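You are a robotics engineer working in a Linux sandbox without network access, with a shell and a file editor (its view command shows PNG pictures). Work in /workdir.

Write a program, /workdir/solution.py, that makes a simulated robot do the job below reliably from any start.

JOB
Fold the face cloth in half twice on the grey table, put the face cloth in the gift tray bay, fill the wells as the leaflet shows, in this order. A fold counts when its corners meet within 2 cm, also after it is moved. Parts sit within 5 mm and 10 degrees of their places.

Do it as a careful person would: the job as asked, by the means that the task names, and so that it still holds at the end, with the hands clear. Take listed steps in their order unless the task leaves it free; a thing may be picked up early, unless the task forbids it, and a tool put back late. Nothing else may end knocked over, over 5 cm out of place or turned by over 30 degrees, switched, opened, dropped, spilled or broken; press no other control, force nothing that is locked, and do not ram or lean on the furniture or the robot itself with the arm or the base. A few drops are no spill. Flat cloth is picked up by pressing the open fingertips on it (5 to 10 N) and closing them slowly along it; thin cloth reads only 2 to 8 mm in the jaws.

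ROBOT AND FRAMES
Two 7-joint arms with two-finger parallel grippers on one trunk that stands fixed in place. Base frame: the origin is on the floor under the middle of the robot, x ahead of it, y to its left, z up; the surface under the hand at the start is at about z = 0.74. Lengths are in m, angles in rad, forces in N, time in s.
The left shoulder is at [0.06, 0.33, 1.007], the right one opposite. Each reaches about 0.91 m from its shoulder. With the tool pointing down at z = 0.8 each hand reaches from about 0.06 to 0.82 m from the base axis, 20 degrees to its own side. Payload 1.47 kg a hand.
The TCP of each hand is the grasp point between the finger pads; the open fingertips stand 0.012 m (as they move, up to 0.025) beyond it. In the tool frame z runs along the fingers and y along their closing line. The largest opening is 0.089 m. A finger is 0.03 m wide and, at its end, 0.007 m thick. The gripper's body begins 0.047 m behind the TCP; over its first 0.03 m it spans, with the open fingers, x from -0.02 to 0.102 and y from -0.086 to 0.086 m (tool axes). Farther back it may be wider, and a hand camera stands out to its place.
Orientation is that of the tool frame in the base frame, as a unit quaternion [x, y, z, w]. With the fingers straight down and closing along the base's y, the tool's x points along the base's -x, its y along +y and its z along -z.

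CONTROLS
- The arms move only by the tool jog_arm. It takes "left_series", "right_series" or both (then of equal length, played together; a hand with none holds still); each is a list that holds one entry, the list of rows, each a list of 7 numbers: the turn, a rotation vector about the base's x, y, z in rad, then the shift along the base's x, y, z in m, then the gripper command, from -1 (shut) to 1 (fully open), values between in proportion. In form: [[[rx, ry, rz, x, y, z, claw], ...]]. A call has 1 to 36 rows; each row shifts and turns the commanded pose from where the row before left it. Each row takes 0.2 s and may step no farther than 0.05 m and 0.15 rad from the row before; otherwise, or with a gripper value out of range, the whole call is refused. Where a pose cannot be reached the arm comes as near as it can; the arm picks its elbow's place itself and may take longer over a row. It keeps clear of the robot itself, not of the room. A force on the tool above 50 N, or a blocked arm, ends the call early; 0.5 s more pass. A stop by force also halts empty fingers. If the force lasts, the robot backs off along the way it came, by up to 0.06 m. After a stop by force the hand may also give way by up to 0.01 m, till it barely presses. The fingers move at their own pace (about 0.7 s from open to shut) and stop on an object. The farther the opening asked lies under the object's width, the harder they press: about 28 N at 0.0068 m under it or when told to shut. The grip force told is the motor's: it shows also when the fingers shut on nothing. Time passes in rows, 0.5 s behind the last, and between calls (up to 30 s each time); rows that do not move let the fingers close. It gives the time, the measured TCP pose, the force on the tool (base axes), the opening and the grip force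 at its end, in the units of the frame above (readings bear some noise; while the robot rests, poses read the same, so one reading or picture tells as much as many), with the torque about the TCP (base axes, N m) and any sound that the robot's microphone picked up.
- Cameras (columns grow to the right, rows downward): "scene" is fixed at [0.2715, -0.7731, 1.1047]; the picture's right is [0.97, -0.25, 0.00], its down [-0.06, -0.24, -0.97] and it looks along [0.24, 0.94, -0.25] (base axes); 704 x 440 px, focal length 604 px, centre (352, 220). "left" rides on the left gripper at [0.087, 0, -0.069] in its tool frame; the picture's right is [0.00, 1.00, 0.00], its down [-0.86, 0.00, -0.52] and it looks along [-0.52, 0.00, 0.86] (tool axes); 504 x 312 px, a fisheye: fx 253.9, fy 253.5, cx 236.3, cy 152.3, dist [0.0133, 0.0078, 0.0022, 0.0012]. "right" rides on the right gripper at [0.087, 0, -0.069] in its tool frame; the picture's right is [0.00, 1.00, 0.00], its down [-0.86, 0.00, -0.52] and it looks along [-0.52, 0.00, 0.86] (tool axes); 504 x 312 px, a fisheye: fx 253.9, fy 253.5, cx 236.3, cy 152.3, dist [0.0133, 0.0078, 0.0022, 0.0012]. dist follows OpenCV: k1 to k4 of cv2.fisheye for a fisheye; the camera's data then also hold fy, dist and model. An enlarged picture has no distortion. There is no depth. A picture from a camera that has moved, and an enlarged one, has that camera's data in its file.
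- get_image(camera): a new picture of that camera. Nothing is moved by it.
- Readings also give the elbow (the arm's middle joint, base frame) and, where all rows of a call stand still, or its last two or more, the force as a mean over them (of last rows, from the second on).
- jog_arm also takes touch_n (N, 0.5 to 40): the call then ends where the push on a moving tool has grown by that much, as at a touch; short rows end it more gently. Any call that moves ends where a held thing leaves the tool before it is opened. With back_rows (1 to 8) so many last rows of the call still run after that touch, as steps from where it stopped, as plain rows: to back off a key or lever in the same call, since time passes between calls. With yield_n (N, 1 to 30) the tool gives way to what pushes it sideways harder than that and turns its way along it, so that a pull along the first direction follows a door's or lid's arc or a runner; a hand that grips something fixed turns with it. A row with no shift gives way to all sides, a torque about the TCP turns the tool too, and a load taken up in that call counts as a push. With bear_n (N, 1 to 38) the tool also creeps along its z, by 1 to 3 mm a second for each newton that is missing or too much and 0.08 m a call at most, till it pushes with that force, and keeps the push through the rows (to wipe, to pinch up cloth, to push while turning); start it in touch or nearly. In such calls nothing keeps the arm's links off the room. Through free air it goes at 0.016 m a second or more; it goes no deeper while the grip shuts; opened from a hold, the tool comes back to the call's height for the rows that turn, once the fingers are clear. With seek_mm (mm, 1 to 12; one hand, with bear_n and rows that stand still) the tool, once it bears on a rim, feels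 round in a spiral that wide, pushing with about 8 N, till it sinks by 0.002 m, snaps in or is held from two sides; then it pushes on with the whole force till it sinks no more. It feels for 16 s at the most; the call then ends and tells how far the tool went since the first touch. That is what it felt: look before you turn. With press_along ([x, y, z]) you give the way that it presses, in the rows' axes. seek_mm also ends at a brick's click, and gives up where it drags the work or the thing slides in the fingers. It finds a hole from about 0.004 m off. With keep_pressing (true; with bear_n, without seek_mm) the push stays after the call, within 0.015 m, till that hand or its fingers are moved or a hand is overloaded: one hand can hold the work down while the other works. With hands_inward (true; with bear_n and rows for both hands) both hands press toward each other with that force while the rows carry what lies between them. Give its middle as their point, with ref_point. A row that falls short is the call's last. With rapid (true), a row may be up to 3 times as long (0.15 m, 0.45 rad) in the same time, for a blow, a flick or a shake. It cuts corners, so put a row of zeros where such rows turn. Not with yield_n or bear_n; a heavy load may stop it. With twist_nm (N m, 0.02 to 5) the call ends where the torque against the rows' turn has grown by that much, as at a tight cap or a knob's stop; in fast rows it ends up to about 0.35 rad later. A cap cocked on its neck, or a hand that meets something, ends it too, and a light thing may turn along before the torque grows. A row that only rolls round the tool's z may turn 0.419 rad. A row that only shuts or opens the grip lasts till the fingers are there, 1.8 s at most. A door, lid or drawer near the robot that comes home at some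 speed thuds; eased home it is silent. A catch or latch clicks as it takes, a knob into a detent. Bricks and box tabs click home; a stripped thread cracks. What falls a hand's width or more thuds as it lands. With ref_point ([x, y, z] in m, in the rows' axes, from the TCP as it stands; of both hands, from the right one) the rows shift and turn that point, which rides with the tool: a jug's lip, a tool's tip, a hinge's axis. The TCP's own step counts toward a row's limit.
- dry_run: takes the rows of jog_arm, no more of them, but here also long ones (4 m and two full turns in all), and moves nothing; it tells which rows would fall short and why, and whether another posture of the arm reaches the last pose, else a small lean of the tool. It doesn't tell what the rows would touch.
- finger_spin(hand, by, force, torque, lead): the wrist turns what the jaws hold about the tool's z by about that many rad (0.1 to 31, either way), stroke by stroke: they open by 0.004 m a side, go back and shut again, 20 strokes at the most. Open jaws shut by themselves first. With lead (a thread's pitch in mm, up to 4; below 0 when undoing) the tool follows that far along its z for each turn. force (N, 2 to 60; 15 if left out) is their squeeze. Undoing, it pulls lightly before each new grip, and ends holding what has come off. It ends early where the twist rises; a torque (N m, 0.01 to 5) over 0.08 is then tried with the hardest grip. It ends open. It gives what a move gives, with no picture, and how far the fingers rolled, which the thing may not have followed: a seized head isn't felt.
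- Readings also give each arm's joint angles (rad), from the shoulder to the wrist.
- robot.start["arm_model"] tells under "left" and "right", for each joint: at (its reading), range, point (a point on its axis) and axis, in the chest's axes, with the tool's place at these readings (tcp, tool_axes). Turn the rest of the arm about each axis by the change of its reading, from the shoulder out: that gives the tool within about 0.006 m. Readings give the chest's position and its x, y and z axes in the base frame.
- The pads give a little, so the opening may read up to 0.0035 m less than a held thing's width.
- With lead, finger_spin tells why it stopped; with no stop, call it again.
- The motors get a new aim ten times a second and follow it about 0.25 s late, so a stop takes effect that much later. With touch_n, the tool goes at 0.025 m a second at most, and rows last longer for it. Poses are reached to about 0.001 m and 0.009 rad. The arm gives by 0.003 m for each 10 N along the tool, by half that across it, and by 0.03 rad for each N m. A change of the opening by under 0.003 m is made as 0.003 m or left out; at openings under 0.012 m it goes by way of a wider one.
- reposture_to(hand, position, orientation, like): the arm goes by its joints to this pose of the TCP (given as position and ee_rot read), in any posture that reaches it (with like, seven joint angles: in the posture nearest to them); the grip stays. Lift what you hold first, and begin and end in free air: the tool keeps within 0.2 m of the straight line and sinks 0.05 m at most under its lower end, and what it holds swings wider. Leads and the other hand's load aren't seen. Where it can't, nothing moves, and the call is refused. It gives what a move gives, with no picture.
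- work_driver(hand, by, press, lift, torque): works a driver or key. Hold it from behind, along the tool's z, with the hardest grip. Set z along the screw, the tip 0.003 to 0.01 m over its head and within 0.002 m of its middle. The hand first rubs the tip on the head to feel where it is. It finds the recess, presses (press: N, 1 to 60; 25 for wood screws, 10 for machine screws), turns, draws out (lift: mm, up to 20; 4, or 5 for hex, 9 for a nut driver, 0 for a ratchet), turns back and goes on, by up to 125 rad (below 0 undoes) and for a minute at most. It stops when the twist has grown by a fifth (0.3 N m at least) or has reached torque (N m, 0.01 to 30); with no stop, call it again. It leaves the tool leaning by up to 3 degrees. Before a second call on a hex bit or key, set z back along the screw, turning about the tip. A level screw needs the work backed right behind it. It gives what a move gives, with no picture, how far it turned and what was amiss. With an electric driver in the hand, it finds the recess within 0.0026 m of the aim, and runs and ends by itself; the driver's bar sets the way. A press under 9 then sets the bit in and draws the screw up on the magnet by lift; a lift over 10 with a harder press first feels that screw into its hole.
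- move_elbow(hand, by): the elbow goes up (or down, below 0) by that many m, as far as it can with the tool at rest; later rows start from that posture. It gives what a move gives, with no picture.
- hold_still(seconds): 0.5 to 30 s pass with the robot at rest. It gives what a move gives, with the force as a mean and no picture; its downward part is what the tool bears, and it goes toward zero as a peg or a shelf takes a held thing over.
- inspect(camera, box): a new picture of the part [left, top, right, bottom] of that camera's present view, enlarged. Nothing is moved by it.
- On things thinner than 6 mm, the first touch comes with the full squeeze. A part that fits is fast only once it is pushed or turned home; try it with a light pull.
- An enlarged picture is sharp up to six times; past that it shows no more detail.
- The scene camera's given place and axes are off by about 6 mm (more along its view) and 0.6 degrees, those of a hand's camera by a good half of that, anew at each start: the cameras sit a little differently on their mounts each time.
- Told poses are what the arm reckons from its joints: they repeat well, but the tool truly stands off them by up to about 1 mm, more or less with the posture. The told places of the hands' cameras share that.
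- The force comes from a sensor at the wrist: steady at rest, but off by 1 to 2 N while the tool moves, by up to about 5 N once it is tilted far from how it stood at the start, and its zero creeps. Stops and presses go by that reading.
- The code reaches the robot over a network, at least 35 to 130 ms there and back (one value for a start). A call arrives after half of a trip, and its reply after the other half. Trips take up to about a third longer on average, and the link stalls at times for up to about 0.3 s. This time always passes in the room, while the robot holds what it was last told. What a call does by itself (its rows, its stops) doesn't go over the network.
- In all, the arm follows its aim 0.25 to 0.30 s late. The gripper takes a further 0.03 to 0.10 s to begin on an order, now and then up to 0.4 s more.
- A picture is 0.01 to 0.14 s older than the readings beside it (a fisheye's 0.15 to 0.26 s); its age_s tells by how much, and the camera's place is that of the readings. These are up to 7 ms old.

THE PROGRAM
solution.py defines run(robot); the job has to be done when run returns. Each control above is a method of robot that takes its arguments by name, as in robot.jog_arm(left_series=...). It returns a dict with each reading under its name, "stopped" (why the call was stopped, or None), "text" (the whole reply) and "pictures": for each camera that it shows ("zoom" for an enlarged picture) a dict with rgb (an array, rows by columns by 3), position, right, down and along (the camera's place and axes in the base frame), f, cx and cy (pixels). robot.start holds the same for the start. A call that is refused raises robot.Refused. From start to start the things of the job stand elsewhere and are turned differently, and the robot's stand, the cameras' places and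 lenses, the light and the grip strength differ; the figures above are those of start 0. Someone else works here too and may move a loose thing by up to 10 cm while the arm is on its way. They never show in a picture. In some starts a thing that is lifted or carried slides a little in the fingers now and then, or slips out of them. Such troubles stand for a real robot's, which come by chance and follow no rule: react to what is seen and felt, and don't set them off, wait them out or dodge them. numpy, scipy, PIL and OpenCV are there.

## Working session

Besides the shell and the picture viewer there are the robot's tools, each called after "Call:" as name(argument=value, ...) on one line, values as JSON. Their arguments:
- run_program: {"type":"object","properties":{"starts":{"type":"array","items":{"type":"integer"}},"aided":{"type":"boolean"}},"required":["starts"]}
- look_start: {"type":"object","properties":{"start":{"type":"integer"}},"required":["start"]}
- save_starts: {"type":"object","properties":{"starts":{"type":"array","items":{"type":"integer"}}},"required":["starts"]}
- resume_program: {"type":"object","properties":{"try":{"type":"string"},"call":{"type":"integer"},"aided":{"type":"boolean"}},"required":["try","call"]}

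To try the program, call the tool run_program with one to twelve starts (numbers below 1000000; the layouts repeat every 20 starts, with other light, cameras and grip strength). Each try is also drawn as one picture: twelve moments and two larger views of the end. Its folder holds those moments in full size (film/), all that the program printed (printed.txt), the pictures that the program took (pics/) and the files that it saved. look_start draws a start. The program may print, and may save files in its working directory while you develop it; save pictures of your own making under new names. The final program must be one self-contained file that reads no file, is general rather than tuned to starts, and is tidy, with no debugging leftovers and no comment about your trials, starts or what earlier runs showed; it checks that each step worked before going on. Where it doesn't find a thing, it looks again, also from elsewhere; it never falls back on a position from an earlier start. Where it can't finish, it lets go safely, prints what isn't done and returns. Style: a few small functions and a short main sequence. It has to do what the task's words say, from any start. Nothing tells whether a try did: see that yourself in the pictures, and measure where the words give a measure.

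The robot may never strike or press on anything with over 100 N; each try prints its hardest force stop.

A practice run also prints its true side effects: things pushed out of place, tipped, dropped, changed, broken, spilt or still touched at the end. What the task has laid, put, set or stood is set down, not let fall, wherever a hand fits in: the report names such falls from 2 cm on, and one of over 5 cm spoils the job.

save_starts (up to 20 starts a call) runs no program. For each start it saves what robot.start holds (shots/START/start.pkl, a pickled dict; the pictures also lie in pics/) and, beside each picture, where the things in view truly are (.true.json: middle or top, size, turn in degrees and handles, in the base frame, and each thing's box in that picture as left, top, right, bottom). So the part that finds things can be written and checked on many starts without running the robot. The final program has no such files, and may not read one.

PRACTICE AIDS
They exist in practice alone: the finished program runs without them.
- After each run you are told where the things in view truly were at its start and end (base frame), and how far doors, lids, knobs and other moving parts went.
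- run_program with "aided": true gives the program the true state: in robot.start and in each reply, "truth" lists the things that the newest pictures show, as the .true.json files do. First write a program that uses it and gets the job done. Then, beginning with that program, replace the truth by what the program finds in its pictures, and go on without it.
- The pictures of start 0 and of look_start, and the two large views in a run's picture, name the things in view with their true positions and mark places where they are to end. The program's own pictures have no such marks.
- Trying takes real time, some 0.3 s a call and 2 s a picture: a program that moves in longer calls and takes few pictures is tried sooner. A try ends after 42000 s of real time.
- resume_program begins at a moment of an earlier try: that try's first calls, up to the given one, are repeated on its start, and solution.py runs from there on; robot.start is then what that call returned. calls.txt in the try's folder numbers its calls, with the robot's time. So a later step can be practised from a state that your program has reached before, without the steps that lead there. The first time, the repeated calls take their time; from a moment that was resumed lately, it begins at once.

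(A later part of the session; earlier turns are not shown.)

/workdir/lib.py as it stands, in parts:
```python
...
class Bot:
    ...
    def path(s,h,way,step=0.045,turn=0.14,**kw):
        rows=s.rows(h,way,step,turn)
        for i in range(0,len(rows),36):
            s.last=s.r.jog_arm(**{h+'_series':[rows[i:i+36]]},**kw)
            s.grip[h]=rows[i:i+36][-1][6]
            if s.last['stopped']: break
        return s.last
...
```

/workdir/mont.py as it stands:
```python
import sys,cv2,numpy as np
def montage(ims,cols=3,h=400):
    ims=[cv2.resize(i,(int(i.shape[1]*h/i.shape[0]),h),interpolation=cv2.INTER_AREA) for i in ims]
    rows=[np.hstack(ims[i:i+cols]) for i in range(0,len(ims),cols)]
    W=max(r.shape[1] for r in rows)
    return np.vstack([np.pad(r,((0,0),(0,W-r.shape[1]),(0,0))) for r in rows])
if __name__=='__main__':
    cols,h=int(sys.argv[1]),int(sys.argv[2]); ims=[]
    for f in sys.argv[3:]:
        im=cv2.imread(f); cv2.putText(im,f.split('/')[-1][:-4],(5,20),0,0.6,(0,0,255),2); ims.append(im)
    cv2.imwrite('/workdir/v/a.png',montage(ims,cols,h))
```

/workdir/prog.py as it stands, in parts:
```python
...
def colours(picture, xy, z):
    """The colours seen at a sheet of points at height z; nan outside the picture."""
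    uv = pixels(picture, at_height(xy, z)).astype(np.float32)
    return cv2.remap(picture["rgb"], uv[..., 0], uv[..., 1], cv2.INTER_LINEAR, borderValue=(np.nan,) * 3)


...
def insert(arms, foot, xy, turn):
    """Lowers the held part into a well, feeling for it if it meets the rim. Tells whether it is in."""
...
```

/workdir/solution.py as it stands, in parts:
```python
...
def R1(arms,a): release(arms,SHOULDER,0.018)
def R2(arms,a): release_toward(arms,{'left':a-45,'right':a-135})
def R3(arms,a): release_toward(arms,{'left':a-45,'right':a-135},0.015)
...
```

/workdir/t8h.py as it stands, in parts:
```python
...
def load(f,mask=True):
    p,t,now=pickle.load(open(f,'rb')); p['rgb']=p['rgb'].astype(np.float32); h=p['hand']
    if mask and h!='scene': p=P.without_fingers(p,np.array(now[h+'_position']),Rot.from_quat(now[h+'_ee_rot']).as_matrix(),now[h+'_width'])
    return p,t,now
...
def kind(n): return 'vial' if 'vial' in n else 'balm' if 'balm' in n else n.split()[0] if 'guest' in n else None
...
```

```bash
cd /workdir; cat t17.py; cat t8h.py; cat pp.py; ls runs/022_start99 | tr '\n' ' '; python3 t17.py 4 0.2 runs/022_start99/pic_069.pkl runs/022_start99/pic_0{72,76,82,83,84,89}.pkl 2>&1 | tail -3; sed -n 70,90p runs/022_start99/texts.txt | cut -c1-330
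```

```text
"""t17.py cols half files: top view round the true cloth, with true corners"""
import sys,glob,cv2
from t8h import *
ims=[]; cols=int(sys.argv[1]); half=float(sys.argv[2])
for f in sys.argv[3:]:
    p,t,now=load(f); c=[x for x in t if x['name']=='face cloth'][0]
    m=np.array(c['centre'][:2]); S=300; k=S/2/half
    xy=m+np.stack(np.meshgrid(np.linspace(half,-half,S),np.linspace(half,-half,S),indexing='ij'),-1)
    im=np.nan_to_num(P.colours(p,xy,.755)); im=np.clip(im*200/np.percentile(im[...,0],90),0,255).astype(np.uint8)[:,:,::-1].copy()
    for i,q in enumerate(c['own_corners']):
        q=P.places(p,P.pixels(p,np.array(q)),.755); px=(int(S/2-(q[1]-m[1])*k),int(S/2-(q[0]-m[0])*k))
        cv2.circle(im,px,2,(255,0,0),-1); cv2.putText(im,str(i),px,0,.4,(255,0,0),1)
    cv2.putText(im,f[9:].replace('start','').replace('/pic','')[:-4],(5,15),0,.5,(255,0,255),1); ims.append(im)
from mont import montage
cv2.imwrite('v/a.png',montage(ims,cols,300))
import sys,glob,pickle,numpy as np,prog as P
from scipy.spatial.transform import Rotation as Rot
np.set_printoptions(suppress=True,linewidth=200,precision=4)
def load(f,mask=True):
    p,t,now=pickle.load(open(f,'rb')); p['rgb']=p['rgb'].astype(np.float32); h=p['hand']
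    if mask and h!='scene': p=P.without_fingers(p,np.array(now[h+'_position']),Rot.from_quat(now[h+'_ee_rot']).as_matrix(),now[h+'_width'])
    return p,t,now
def table(s):
    import json
    for f in glob.glob(f'/workdir/shots/{s%20}/**/*scene*.true.json',recursive=True):
        d=json.load(open(f)); d=d if isinstance(d,list) else d.get('things',d)
        for t in d:
            if t['name']=='grey table': return np.array(t.get('top') or t.get('centre'))[:2]
def true_tray(s): return np.r_[table(s)+[-.083,-.3695],0]
def kind(n): return 'vial' if 'vial' in n else 'balm' if 'balm' in n else n.split()[0] if 'guest' in n else None
def u8(p): return np.clip(np.nan_to_num(p['rgb'],nan=0),0,255).astype(np.uint8)[:,:,::-1].copy()
"""pp.py cols h run/pic_*.pkl -> v/a.png"""
import sys,pickle,numpy as np,cv2
from PIL import Image
cols,h=int(sys.argv[1]),int(sys.argv[2]); ims=[]
for f in sys.argv[3:]:
    p=pickle.load(open(f,'rb'))[0]; im=np.clip(p['rgb'].astype(np.float32),0,255).astype(np.uint8)
    im=cv2.resize(im,(int(im.shape[1]*h/im.shape[0]),h),interpolation=cv2.INTER_AREA)
    cv2.putText(im,f.split('/')[-2][4:]+' '+f.split('_')[-1][:3],(3,14),0,.5,(255,0,255),1); ims.append(im)
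w=max(i.shape[1] for i in ims); rows=(len(ims)+cols-1)//cols
out=np.zeros((rows*h,cols*w,3),np.uint8)
for k,i in enumerate(ims): out[k//cols*h:k//cols*h+h,k%cols*w:k%cols*w+i.shape[1]]=i
Image.fromarray(out).save('v/a.png'); print(out.shape)
calls.txt film film.png log.txt pic_003.pkl pic_005.pkl pic_007.pkl pic_009.pkl pic_011.pkl pic_013.pkl pic_015.pkl pic_018.pkl pic_020.pkl pic_023.pkl pic_031.pkl pic_040.pkl pic_048.pkl pic_051.pkl pic_055.pkl pic_063.pkl pic_064.pkl pic_069.pkl pic_072.pkl pic_076.pkl pic_084.pkl pic_089.pkl pic_092.pkl pic_096.pkl pic_104.pkl pic_109.pkl pic_112.pkl pic_116.pkl pic_124.pkl pic_129.pkl pic_132.pkl pic_136.pkl pic_144.pkl pic_145.pkl pic_150.pkl pic_158.pkl pic_162.pkl pic_170.pkl pic_178.pkl pic_186.pkl pic_194.pkl pic_202.pkl pic_205.pkl pic_209.pkl pic_217.pkl pic_218.pkl pic_223.pkl pic_231.pkl pic_235.pkl pic_242.pkl pic_244.pkl pic_253.pkl pics printed.txt solution.py texts.txt     p,t,now=pickle.load(open(f,'rb')); p['rgb']=p['rgb'].astype(np.float32); h=p['hand']
                        ~~~~^^^^^^^^
FileNotFoundError: [Errno 2] No such file or directory: 'runs/022_start99/pic_082.pkl'
70 jog_arm real 7.2 {'right_series': 11, 'left_series': 11, 'rapid': True} time: 122.9 | left_position: [0.4828, 0.57, 0.9047] | left_ft_force: [0.2, 0.1, -0.4] | left_width: 0.0405 | left_gripper_force: 0.0 | right_position: [0.4958, 0.2918, 0.9082] | right_ft_force: [0.1, -0.1, 0.8] | right_width: 0.04 | right_gripper_force: 0
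71 jog_arm real 3.3 {'right_series': 3, 'left_series': 3} time: 124.1 | left_position: [0.4678, 0.5547, 0.8196] | left_ft_force: [0.5, -0.1, -0.1] | left_width: 0.0405 | left_gripper_force: 0.0 | right_position: [0.4822, 0.3049, 0.8225] | right_ft_force: [-0.1, -0.1, 0.0] | right_width: 0.04 | right_gripper_force: 0.0
72 inspect real 1.3 {'camera': 'right', 'box': [161, 101, 362, 302]} 2.07 times; it has an f, cx and cy of its own
73 jog_arm real 6.8 {'right_series': 3} time: 125.4 | left_position: [0.4681, 0.5547, 0.8193] | left_ft_force: [-0.1, 0.4, -0.1] | left_width: 0.0405 | left_gripper_force: 0.1 | right_position: [0.4798, 0.3037, 0.7805] | right_ft_force: [0.0, -0.4, 0.2] | right_width: 0.04 | right_gripper_force: 0.0
74 jog_arm real 15.8 {'right_series': 1, 'touch_n': 5} time: 126.9 | left_position: [0.468, 0.5548, 0.8193] | left_ft_force: [-0.3, 0.2, -0.2] | left_width: 0.0405 | left_gripper_force: 0.0 | right_position: [0.4804, 0.3045, 0.7729] | right_ft_force: [0.1, -0.2, 2.2] | right_width: 0.04 | right_gripper_force: 0.4 | stopped in ro
75 jog_arm real 82.1 {'right_series': 3, 'bear_n': 7, 'press_along': [0, 0, -1]} time: 132.9 | left_position: [0.468, 0.5548, 0.8194] | left_ft_force: [-0.1, 0.3, -0.1] | left_mean force: [-0.22, 0.29, -0.2] | left_width: 0.0405 | left_gripper_force: 0.1 | right_position: [0.4796, 0.3058, 0.7726] | right_ft_force: [-0.2, 0.7, 6.
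76 inspect real 2.8 {'camera': 'left', 'box': [95, 36, 316, 257]} 1.91 times; it has an f, cx and cy of its own
77 jog_arm real 16.4 {'left_series': 3} time: 134.2 | left_position: [0.4683, 0.5525, 0.7754] | left_ft_force: [0.1, -0.2, 0.1] | left_width: 0.0405 | left_gripper_force: 0.1 | right_position: [0.4795, 0.3056, 0.7726] | right_ft_force: [-0.3, 0.0, 6.8] | right_width: 0.006 | right_gripper_force: 14.6
78 jog_arm real 19.6 {'left_series': 1, 'touch_n': 5} time: 135.5 | left_position: [0.4688, 0.5529, 0.7708] | left_ft_force: [-0.4, -0.1, 3.3] | left_width: 0.0405 | left_gripper_force: 0.6 | right_position: [0.4791, 0.3056, 0.7732] | right_ft_force: [0.1, -0.1, 2.2] | right_width: 0.006 | right_gripper_force: 14.8 | stopped in 
79 jog_arm real 29.3 {'left_series': 3, 'bear_n': 7, 'press_along': [0, 0, -1]} time: 137.1 | left_position: [0.4694, 0.5497, 0.7706] | left_ft_force: [-1.4, -3.5, 6.5] | left_mean force: [-1.16, -3.02, 6.28] | left_width: 0.0053 | left_gripper_force: 27.9 | right_position: [0.4777, 0.3079, 0.7738] | right_ft_force: [0.2, 3.3, 2
80 jog_arm real 43.0 {'left_series': 9, 'right_series': 9} time: 139.7 | left_position: [0.5079, 0.5048, 1.0524] | left_ft_force: [0.2, 0.4, 0.0] | left_width: 0.0048 | left_gripper_force: 28.5 | right_position: [0.5105, 0.2931, 1.0583] | right_ft_force: [-0.2, -1.0, 0.4] | right_width: 0.0053 | right_gripper_force: 27.4
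81 jog_arm real 36.3 {'left_series': 2, 'touch_n': 2} time: 141.8 | left_position: [0.5085, 0.5335, 1.0534] | left_ft_force: [-0.2, -1.1, -0.2] | left_width: 0.0053 | left_gripper_force: 28.0 | right_position: [0.51, 0.2938, 1.058] | right_ft_force: [0.1, 1.4, -0.2] | right_width: 0.0053 | right_gripper_force: 27.5 | stopped in 
82 jog_arm real 60.1 {'left_series': 14, 'right_series': 14} time: 145.4 | left_position: [0.2944, 0.5245, 0.849] | left_ft_force: [0.2, 0.2, -0.3] | left_width: 0.0048 | left_gripper_force: 28.1 | right_position: [0.2943, 0.2948, 0.8526] | right_ft_force: [0.4, 0.0, 0.2] | right_width: 0.0053 | right_gripper_force: 28.1
83 jog_arm real 38.4 {'left_series': 5, 'right_series': 5} time: 147.8 | left_position: [0.3739, 0.5219, 0.8576] | left_ft_force: [0.3, 0.2, -0.2] | left_width: 0.0048 | left_gripper_force: 27.7 | right_position: [0.369, 0.2959, 0.8596] | right_ft_force: [0.0, -0.5, 0.1] | right_width: 0.0053 | right_gripper_force: 27.7
84 inspect real 2.5 {'camera': 'left', 'box': [16, 0, 226, 181]} 1.50 times; it has an f, cx and cy of its own
85 jog_arm real 18.3 {'left_series': 2, 'right_series': 2} time: 149.1 | left_position: [0.3741, 0.5221, 0.8099] | left_ft_force: [0.5, 0.6, 0.1] | left_width: 0.0048 | left_gripper_force: 28.3 | right_position: [0.3694, 0.2956, 0.8104] | right_ft_force: [-0.1, -0.3, 0.3] | right_width: 0.0053 | right_gripper_force: 28.4
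86 jog_arm real 15.0 {'left_series': 4, 'right_series': 4} time: 151.0 | left_position: [0.3735, 0.5225, 0.9002] | left_ft_force: [0.5, 0.3, -0.3] | left_width: 0.04 | left_gripper_force: 0.1 | right_position: [0.3691, 0.2955, 0.9007] | right_ft_force: [0.3, 0.2, 0.4] | right_width: 0.0405 | right_gripper_force: 0.1
87 jog_arm real 7.1 {'right_series': 11, 'rapid': True} time: 154.6 | left_position: [0.3735, 0.5224, 0.9001] | left_ft_force: [0.3, 0.4, 0.0] | left_width: 0.04 | left_gripper_force: 0.1 | right_position: [0.4711, -0.45, 1.1192] | right_ft_force: [-0.1, 0.2, 0.2] | right_width: 0.0405 | right_gripper_force: 0.1
88 jog_arm real 3.4 {'left_series': 5, 'rapid': True} time: 156.2 | left_position: [0.3457, 0.4057, 1.0599] | left_ft_force: [0.3, 0.4, -0.2] | left_width: 0.0888 | left_gripper_force: 0.0 | right_position: [0.4709, -0.4502, 1.1193] | right_ft_force: [0.0, 0.1, 0.5] | right_width: 0.0405 | right_gripper_force: 0.1
89 inspect real 1.2 {'camera': 'left', 'box': [87, 0, 385, 252]} 1.30 times; it has an f, cx and cy of its own
90 jog_arm real 6.6 {'right_series': 11, 'left_series': 11, 'rapid': True} time: 160.0 | left_position: [0.4723, 0.4861, 0.9041] | left_ft_force: [0.3, 0.0, 0.1] | left_width: 0.04 | left_gripper_force: 0.0 | right_position: [0.3752, 0.2426, 0.9086] | right_ft_force: [0.1, -0.4, 0.1] | right_width: 0.0405 | right_gripper_force: 
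```

```bash
cd /workdir; python3 t17.py 5 0.2 runs/022_start99/pic_{069,084,089,104,109,124,129,150,158,162,170,202,223,231,235}.pkl
```

```text
(no output)
```

View /workdir/v/a.png

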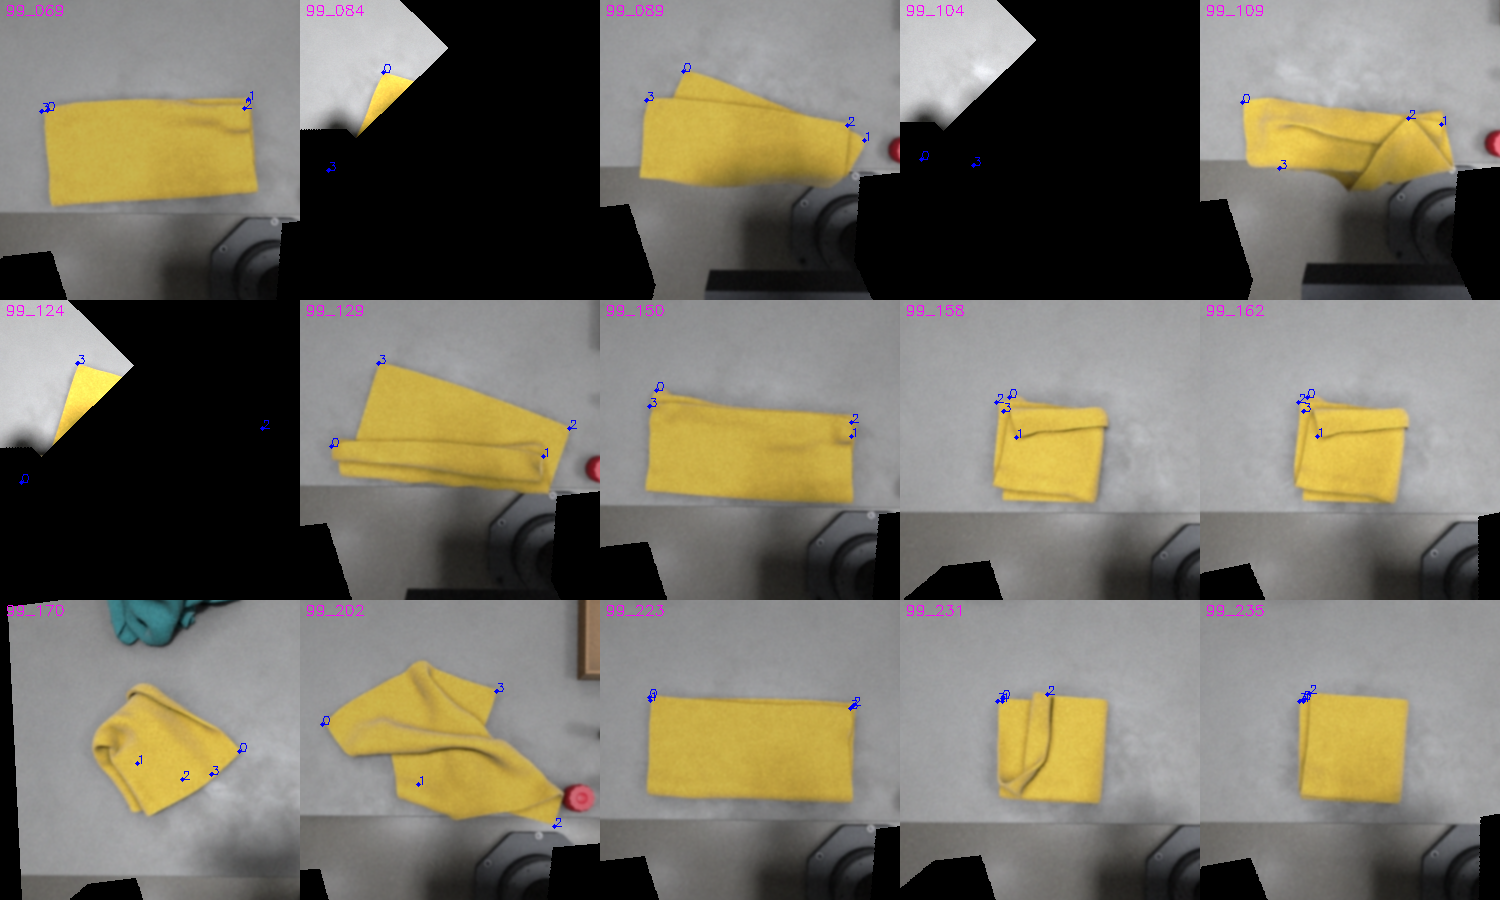

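```bash
cd /workdir; python3 t18.py 019 020 021 2>&1 | cut -c1-175; grep -n "CORNER_BACK\|release(arms" src_021/f_cloth.py
```

```text
019 41  r lean 29 tcp-B  -46   23  hang -13 -15  -6  T-B   4  12 z 7 w4.0 | l lean 14 tcp-B  -24  -12  hang   0   2   5  T-B  -3   3 z15 w6.0 a93
019 43  r lean 29 tcp-B  -49   19  hang -14 -15  -4  T-B  -3   9 z10 w3.6 | l lean 15 tcp-B  -26  -11  hang   0   2   6  T-B  -7   2 z15 w6.0 a92
019 45  r lean 30 tcp-B  -45   25  hang -16 -18  -4  T-B  -1   8 z11 w4.0 | l lean 14 tcp-B  -24  -13  hang  -1   3  -1  T-B -12  -1 z 9 w5.9 a93
019 46  r lean 30 tcp-B  -46   23  hang -14 -16  -6  T-B  -2  10 z 9 w3.5 | l lean 15 tcp-B  -25  -10  hang  -1   2  -1  T-B  -9   1 z11 w5.1 a93
019 48  r lean 29 tcp-B  -44   23  hang -14 -15  -5  T-B   8  14 z 4 w4.0 | l lean 15 tcp-B  -20   -8  hang   0   1   5  T-B  -2   5 z14 w5.3 a92
019 49  r lean 30 tcp-B  -43   24  hang -13 -14  -6  T-B  14  14 z 3 w4.0 | l lean 14 tcp-B  -22  -11  hang  -1   3   4  T-B   0   4 z15 w7.1 a94
019 50  r lean 29 tcp-B  -46   19  hang -13 -14  -5  T-B  -7   8 z10 w4.0 | l lean 14 tcp-B  -27  -13  hang   2  10 -12  T-B -16   2 z 8 w4.0 a91
019 51  r lean 29 tcp-B  -47   21  hang -13 -13  -6  T-B   6  13 z 6 w4.0 | l lean 15 tcp-B  -22  -11  hang   2   2  -1  T-B  -5   2 z 8 w5.9 a92
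019 52  r lean 29 tcp-B  -44   22  hang -13 -14  -5  T-B   7  13 z 6 w4.0 | l lean 15 tcp-B  -23  -10  hang  -1   3  -2  T-B  -2   6 z 8 w4.8 a93
019 56  r lean 29 tcp-B  -47   23  hang -17 -17  -3  T-B   4   7 z 8 w4.0 | l lean 14 tcp-B  -23  -14  hang   6   7  -7  T-B  -3   0 z11 w4.4 a91
019 59  r lean 29 tcp-B  -47   21  hang -15 -16  -6  T-B   4   8 z 8 w4.0 | l lean 14 tcp-B  -23  -13  hang   0   1   4  T-B  -5  -2 z14 w5.2 a89
019 67  r lean 30 tcp-B  -48   23  hang -14 -16  -7  T-B   4   7 z 8 w4.0 | l lean 14 tcp-B  -25  -15  hang   6   7  -7  T-B  -3   0 z 9 w4.3 a91
021 63  r lean 30 tcp-B  -47   16  hang -15 -16  -5  T-B  -6   6 z 9 w4.0 | l lean 14 tcp-B  -23  -13  hang   4   9  -8  T-B -12   1 z 9 w6.1 a88
021 65  r lean 29 tcp-B  -46   27  hang -15 -19  -3  T-B   0   8 z10 w4.0 | l lean 15 tcp-B  -24  -15  hang  -1   3   0  T-B  -6   3 z13 w6.5 a92
021 66  r lean 30 tcp-B  -48   19  hang -12 -12  -2  T-B -11   7 z11 w4.0 | l lean 14 tcp-B  -23  -10  hang   3  11 -12  T-B -16   4 z 8 w4.0 a90
021 68  r lean 29 tcp-B  -46   24  hang -16 -19  -5  T-B  -3   8 z10 w4.0 | l lean 14 tcp-B  -22  -15  hang  -2   4   1  T-B  -6   2 z15 w5.2 a91
021 69  r lean 29 tcp-B  -45   22  hang -14 -15  -5  T-B  11  13 z 3 w4.0 | l lean 14 tcp-B  -22  -10  hang  -1   4   5  T-B  -1   5 z15 w6.3 a92
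021 70  r lean 30 tcp-B  -46   26  hang -16 -18  -5  T-B   1   7 z 9 w4.2 | l lean 14 tcp-B  -26  -14  hang  -2   3  -1  T-B  -4   5 z 8 w4.9 a91
021 71  r lean 29 tcp-B  -47   19  hang -15 -18  -6  T-B   2   8 z 8 w4.1 | l lean 14 tcp-B  -21  -15  hang   1  12 -13  T-B -13   0 z 9 w4.3 a88
021 72  r lean 29 tcp-B  -45   20  hang -14 -15  -6  T-B   0  10 z10 w3.9 | l lean 14 tcp-B  -22  -10  hang  -2   3   6  T-B  -5   4 z15 w5.7 a93
021 79  r lean 29 tcp-B  -44   25  hang -16 -19  -7  T-B  -2   7 z10 w3.9 | l lean 14 tcp-B  -20  -15  hang  -2   5   2  T-B  -5   1 z15 w6.0 a92
021 87  r lean 29 tcp-B  -47   20  hang -12 -13  -5  T-B  -7   6 z10 w4.0 | l lean 14 tcp-B  -24  -11  hang   0   0   0  T-B -12   0 z13 w5.1 a91
021 96  r lean 29 tcp-B  -48   21  hang -16 -16  -6  T-B   4   8 z 8 w4.1 | l lean 14 tcp-B  -20  -12  hang   6  10  -7  T-B  -4   1 z10 w4.4 a88
98:CORNER_BACK = {"left": (0.024, 0.007), "right": (0.046, 0.020)}
126:def release(arms, hands, gap):
144:    release(arms, ["left"], 0.05)
161:    release(arms, ["left"], CORNER_GAP)
231:            for hand, (back, inward) in CORNER_BACK.items()}
322:            release(arms, SHOULDER, CORNER_GAP + 0.01)
```

```bash
cd /workdir; for s in 92 93 95; do echo == $s; cut -c1-260 runs/022_start$s/log.txt; ls runs/022_start$s/*.pkl | sed 's/.*pic_//;s/.pkl//' | tr '\n' ' '; tail -3 runs/022_start$s/printed.txt; done
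```

```text
== 92
   !! 67 right hand out of reach, approached as far as the arm can: row 20 (row 20: joint 6, 7 at its end (1 is at the shoulder); short by 0.014 m and 0.07 rad)
   !! 68 right hand out of reach, approached as far as the arm can: row 1 (row 1: joint 6, 7 at its end (1 is at the shoulder); short by 0.013 m and 0.105 rad)
   !! 69 right hand out of reach, approached as far as the arm can: row 5 (row 5: joint 6, 7 at its end (1 is at the shoulder); short by 0.012 m and 0.0 rad)
   !! 70 right hand out of reach, approached as far as the arm can: row 6 (row 6: joint 1 at its end (1 is at the shoulder); short by 0.018 m and 0.105 rad)
REPOSTURE 71 right
overview 88
close 100
{'name': 'blue guest soap', 'centre': [0.439, -0.234, 0.752], 'size': [0.038, 0.038, 0.025], 'yaw': -138.0, 'tilt': 180, 'foot_top_z': [0.74, 0.765]}
{'name': 'bath oil vial', 'centre': [0.453, -0.204, 0.753], 'size': [0.025, 0.025, 0.068], 'yaw': 57.0, 'tilt': 90, 'foot_top_z': [0.738, 0.767]}
{'name': 'bath oil vial', 'centre': [0.395, -0.151, 0.753], 'size': [0.025, 0.025, 0.068], 'yaw': -67.0, 'tilt': 90, 'foot_top_z': [0.738, 0.767]}
{'name': 'lip balm stick', 'centre': [0.38, -0.079, 0.749], 'size': [0.018, 0.018, 0.064], 'yaw': -125.0, 'tilt': 90, 'foot_top_z': [0.737, 0.761]}
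{'name': 'lip balm stick', 'centre': [0.666, -0.206, 0.763], 'size': [0.018, 0.018, 0.064], 'yaw': -115.0, 'tilt': 90, 'foot_top_z': [0.751, 0.776]}
{'name': 'lip balm stick', 'centre': [0.44, -0.161, 0.749], 'size': [0.018, 0.018, 0.064], 'yaw': -61.0, 'tilt': 90, 'foot_top_z': [0.738, 0.76]}
003 005 007 009 011 013 015 018 020 023 031 039 047 055 063 074 082 090 092 094 096 098 100 102 104 106 108 110 112 == 93
overview 85
   !! 88 right hand out of reach, approached as far as the arm can: row 6 (row 6: joint 6, 7 at its end (1 is at the shoulder); short by 0.01 m and 0.262 rad)
   !! 89 right hand out of reach, approached as far as the arm can: row 2 (row 2: joint 6, 7 at its end (1 is at the shoulder); short by 0.03 m and 0.0 rad)
REPOSTURE 89 right
close 100
{'name': 'red guest soap', 'centre': [0.572, -0.083, 0.762], 'size': [0.038, 0.038, 0.025], 'yaw': -177.0, 'tilt': 21, 'foot_top_z': [0.743, 0.781]}
{'name': 'blue guest soap', 'centre': [0.438, -0.149, 0.752], 'size': [0.038, 0.038, 0.025], 'yaw': 34.0, 'tilt': 180, 'foot_top_z': [0.74, 0.765]}
{'name': 'bath oil vial', 'centre': [0.399, 0.102, 0.753], 'size': [0.025, 0.025, 0.068], 'yaw': 111.0, 'tilt': 90, 'foot_top_z': [0.736, 0.769]}
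{'name': 'bath oil vial', 'centre': [0.407, -0.091, 0.753], 'size': [0.025, 0.025, 0.068], 'yaw': -57.0, 'tilt': 90, 'foot_top_z': [0.737, 0.768]}
{'name': 'lip balm stick', 'centre': [0.406, 0.0, 0.749], 'size': [0.018, 0.018, 0.064], 'yaw': -118.0, 'tilt': 90, 'foot_top_z': [0.737, 0.761]}
{'name': 'lip balm stick', 'centre': [0.374, 0.06, 0.749], 'size': [0.018, 0.018, 0.064], 'yaw': -124.0, 'tilt': 90, 'foot_top_z': [0.737, 0.762]}
{'name': 'lip balm stick', 'centre': [0.663, -0.18, 0.763], 'size': [0.018, 0.018, 0.064], 'yaw': -71.0, 'tilt': 90, 'foot_top_z': [0.751, 0.775]}
003 005 007 009 011 013 015 018 020 023 031 039 047 055 063 071 079 087 092 094 096 098 100 102 104 106 108 110 112 114 == 95
overview 83
close 95
003 005 007 009 011 013 015 018 020 023 029 037 045 053 061 069 077 085 087 089 091 093 095 
```

```bash
cd /workdir; python3 pp.py 4 370 runs/022_start92/pic_{090,092,094,096,102,104,106,108,110,112}.pkl runs/022_start93/pic_{102,104} 2>/dev/null || python3 pp.py 4 370 runs/022_start92/pic_{090,092,094,096,102,104,106,110}.pkl runs/022_start93/pic_{096,102,104,114}.pkl
```

```text
(1110, 1480, 3)/workdir/pp.py:6: RuntimeWarning: invalid value encountered in cast
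  p=pickle.load(open(f,'rb'))[0]; im=np.clip(p['rgb'].astype(np.float32),0,255).astype(np.uint8)
```

View /workdir/v/a.png

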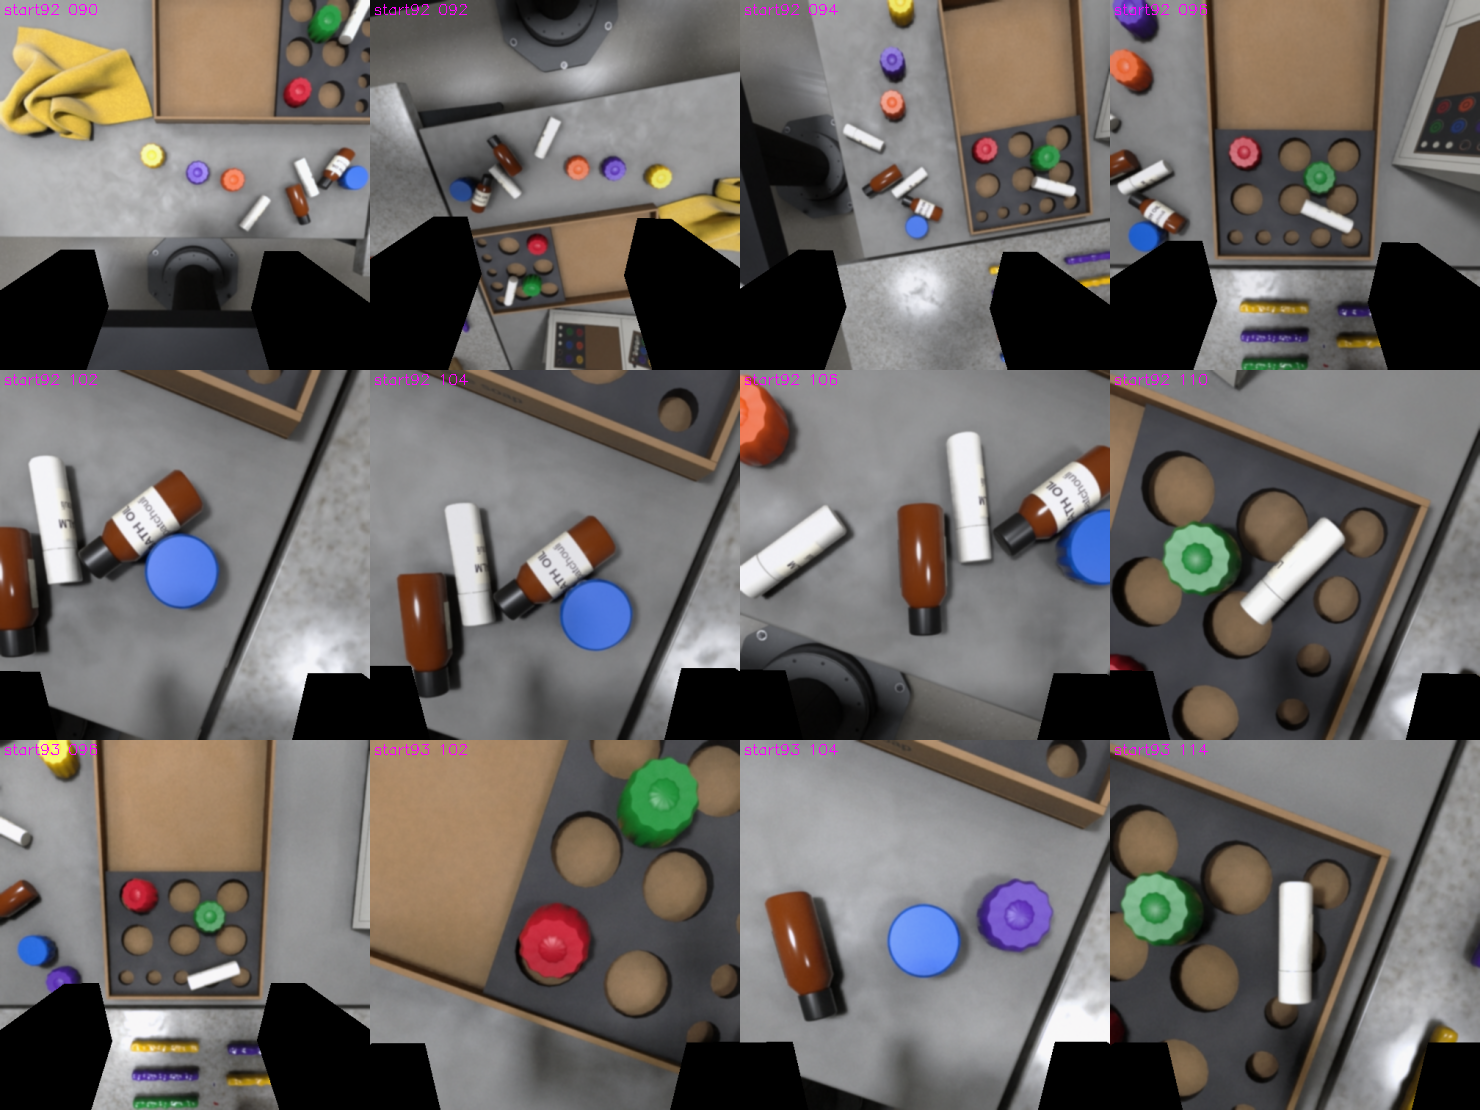

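```bash
cd /workdir
cat > t20.py <<'E'
import sys,glob,cv2
from t8h import *
# zoomed top views of lying parts + hsv statistics
ims=[]
for f in sys.argv[1:]:
    p,t,now=load(f)
    c=min([x for x in t if kind(x['name'])],key=lambda x:np.linalg.norm(np.array(x['centre'])-p['point']))
    m=np.array(c['centre']); S=300; half=.045
    xy=m[:2]+np.stack(np.meshgrid(np.linspace(half,-half,S),np.linspace(half,-half,S),indexing='ij'),-1)
    im=np.clip(np.nan_to_num(P.colours(p,xy,m[2])),0,255).astype(np.uint8)[:,:,::-1].copy()
    cv2.putText(im,'%s y%d t%d'%(c['name'][:6],c['yaw'],c['tilt']),(5,15),0,.5,(255,0,255),1); ims.append(im)
from mont import montage
cv2.imwrite('v/a.png',montage(ims,5,300))
E
python3 t20.py runs/022_start92/pic_1{02,04,06,08,10,12}.pkl runs/022_start93/pic_1{02,04,06,08,10,12,14}.pkl; python3 - <<'E'
import sys; sys.path.insert(0,'/workdir')
from t8h import *
import cv2
for f in sorted(glob.glob('/workdir/runs/02[12]_start*/pic_007.pkl')):
    p,t,now=load(f); h,s,v=cv2.split(cv2.cvtColor(np.nan_to_num(p['rgb']),cv2.COLOR_RGB2HSV))
    g=v[(s<.2)&(v>0)]
    print(f.split('/')[-2],np.percentile(g,[30,50,70,90,99,99.9]).round(), (255/p['cast'].max() if 'cast' in p else ''))
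E
```

```text
021_start61 [133. 157. 177. 196. 239. 239.] 
021_start63 [104. 119. 132. 145. 208. 241.] 
021_start65 [148. 174. 188. 212. 238. 238.] 
021_start66 [136. 149. 164. 180. 241. 248.] 
021_start68 [121. 140. 152. 171. 240. 250.] 
021_start69 [117. 140. 161. 178. 229. 247.] 
021_start70 [115. 146. 169. 185. 239. 239.] 
021_start71 [105. 125. 142. 157. 199. 245.] 
021_start72 [112. 137. 157. 175. 224. 245.] 
021_start79 [126. 150. 173. 190. 243. 243.] 
021_start87 [ 89. 106. 119. 131. 171. 234.] 
021_start96 [ 81. 107. 124. 136. 206. 235.] 
022_start81 [120. 138. 158. 175. 220. 255.] 
022_start83 [111. 132. 149. 165. 232. 248.] 
022_start84 [ 90. 122. 146. 162. 218. 237.] 
022_start85 [113. 125. 143. 160. 204. 230.] 
022_start86 [122. 136. 152. 170. 221. 248.] 
022_start88 [128. 149. 162. 186. 246. 246.] 
022_start90 [123. 158. 185. 202. 246. 246.] 
022_start91 [126. 152. 178. 199. 243. 243.] 
022_start92 [ 98. 118. 140. 160. 198. 242.] 
022_start93 [103. 123. 142. 160. 199. 248.] 
022_start95 [110. 131. 155. 170. 231. 248.] 
022_start99 [122. 150. 168. 188. 248. 250.] 
```

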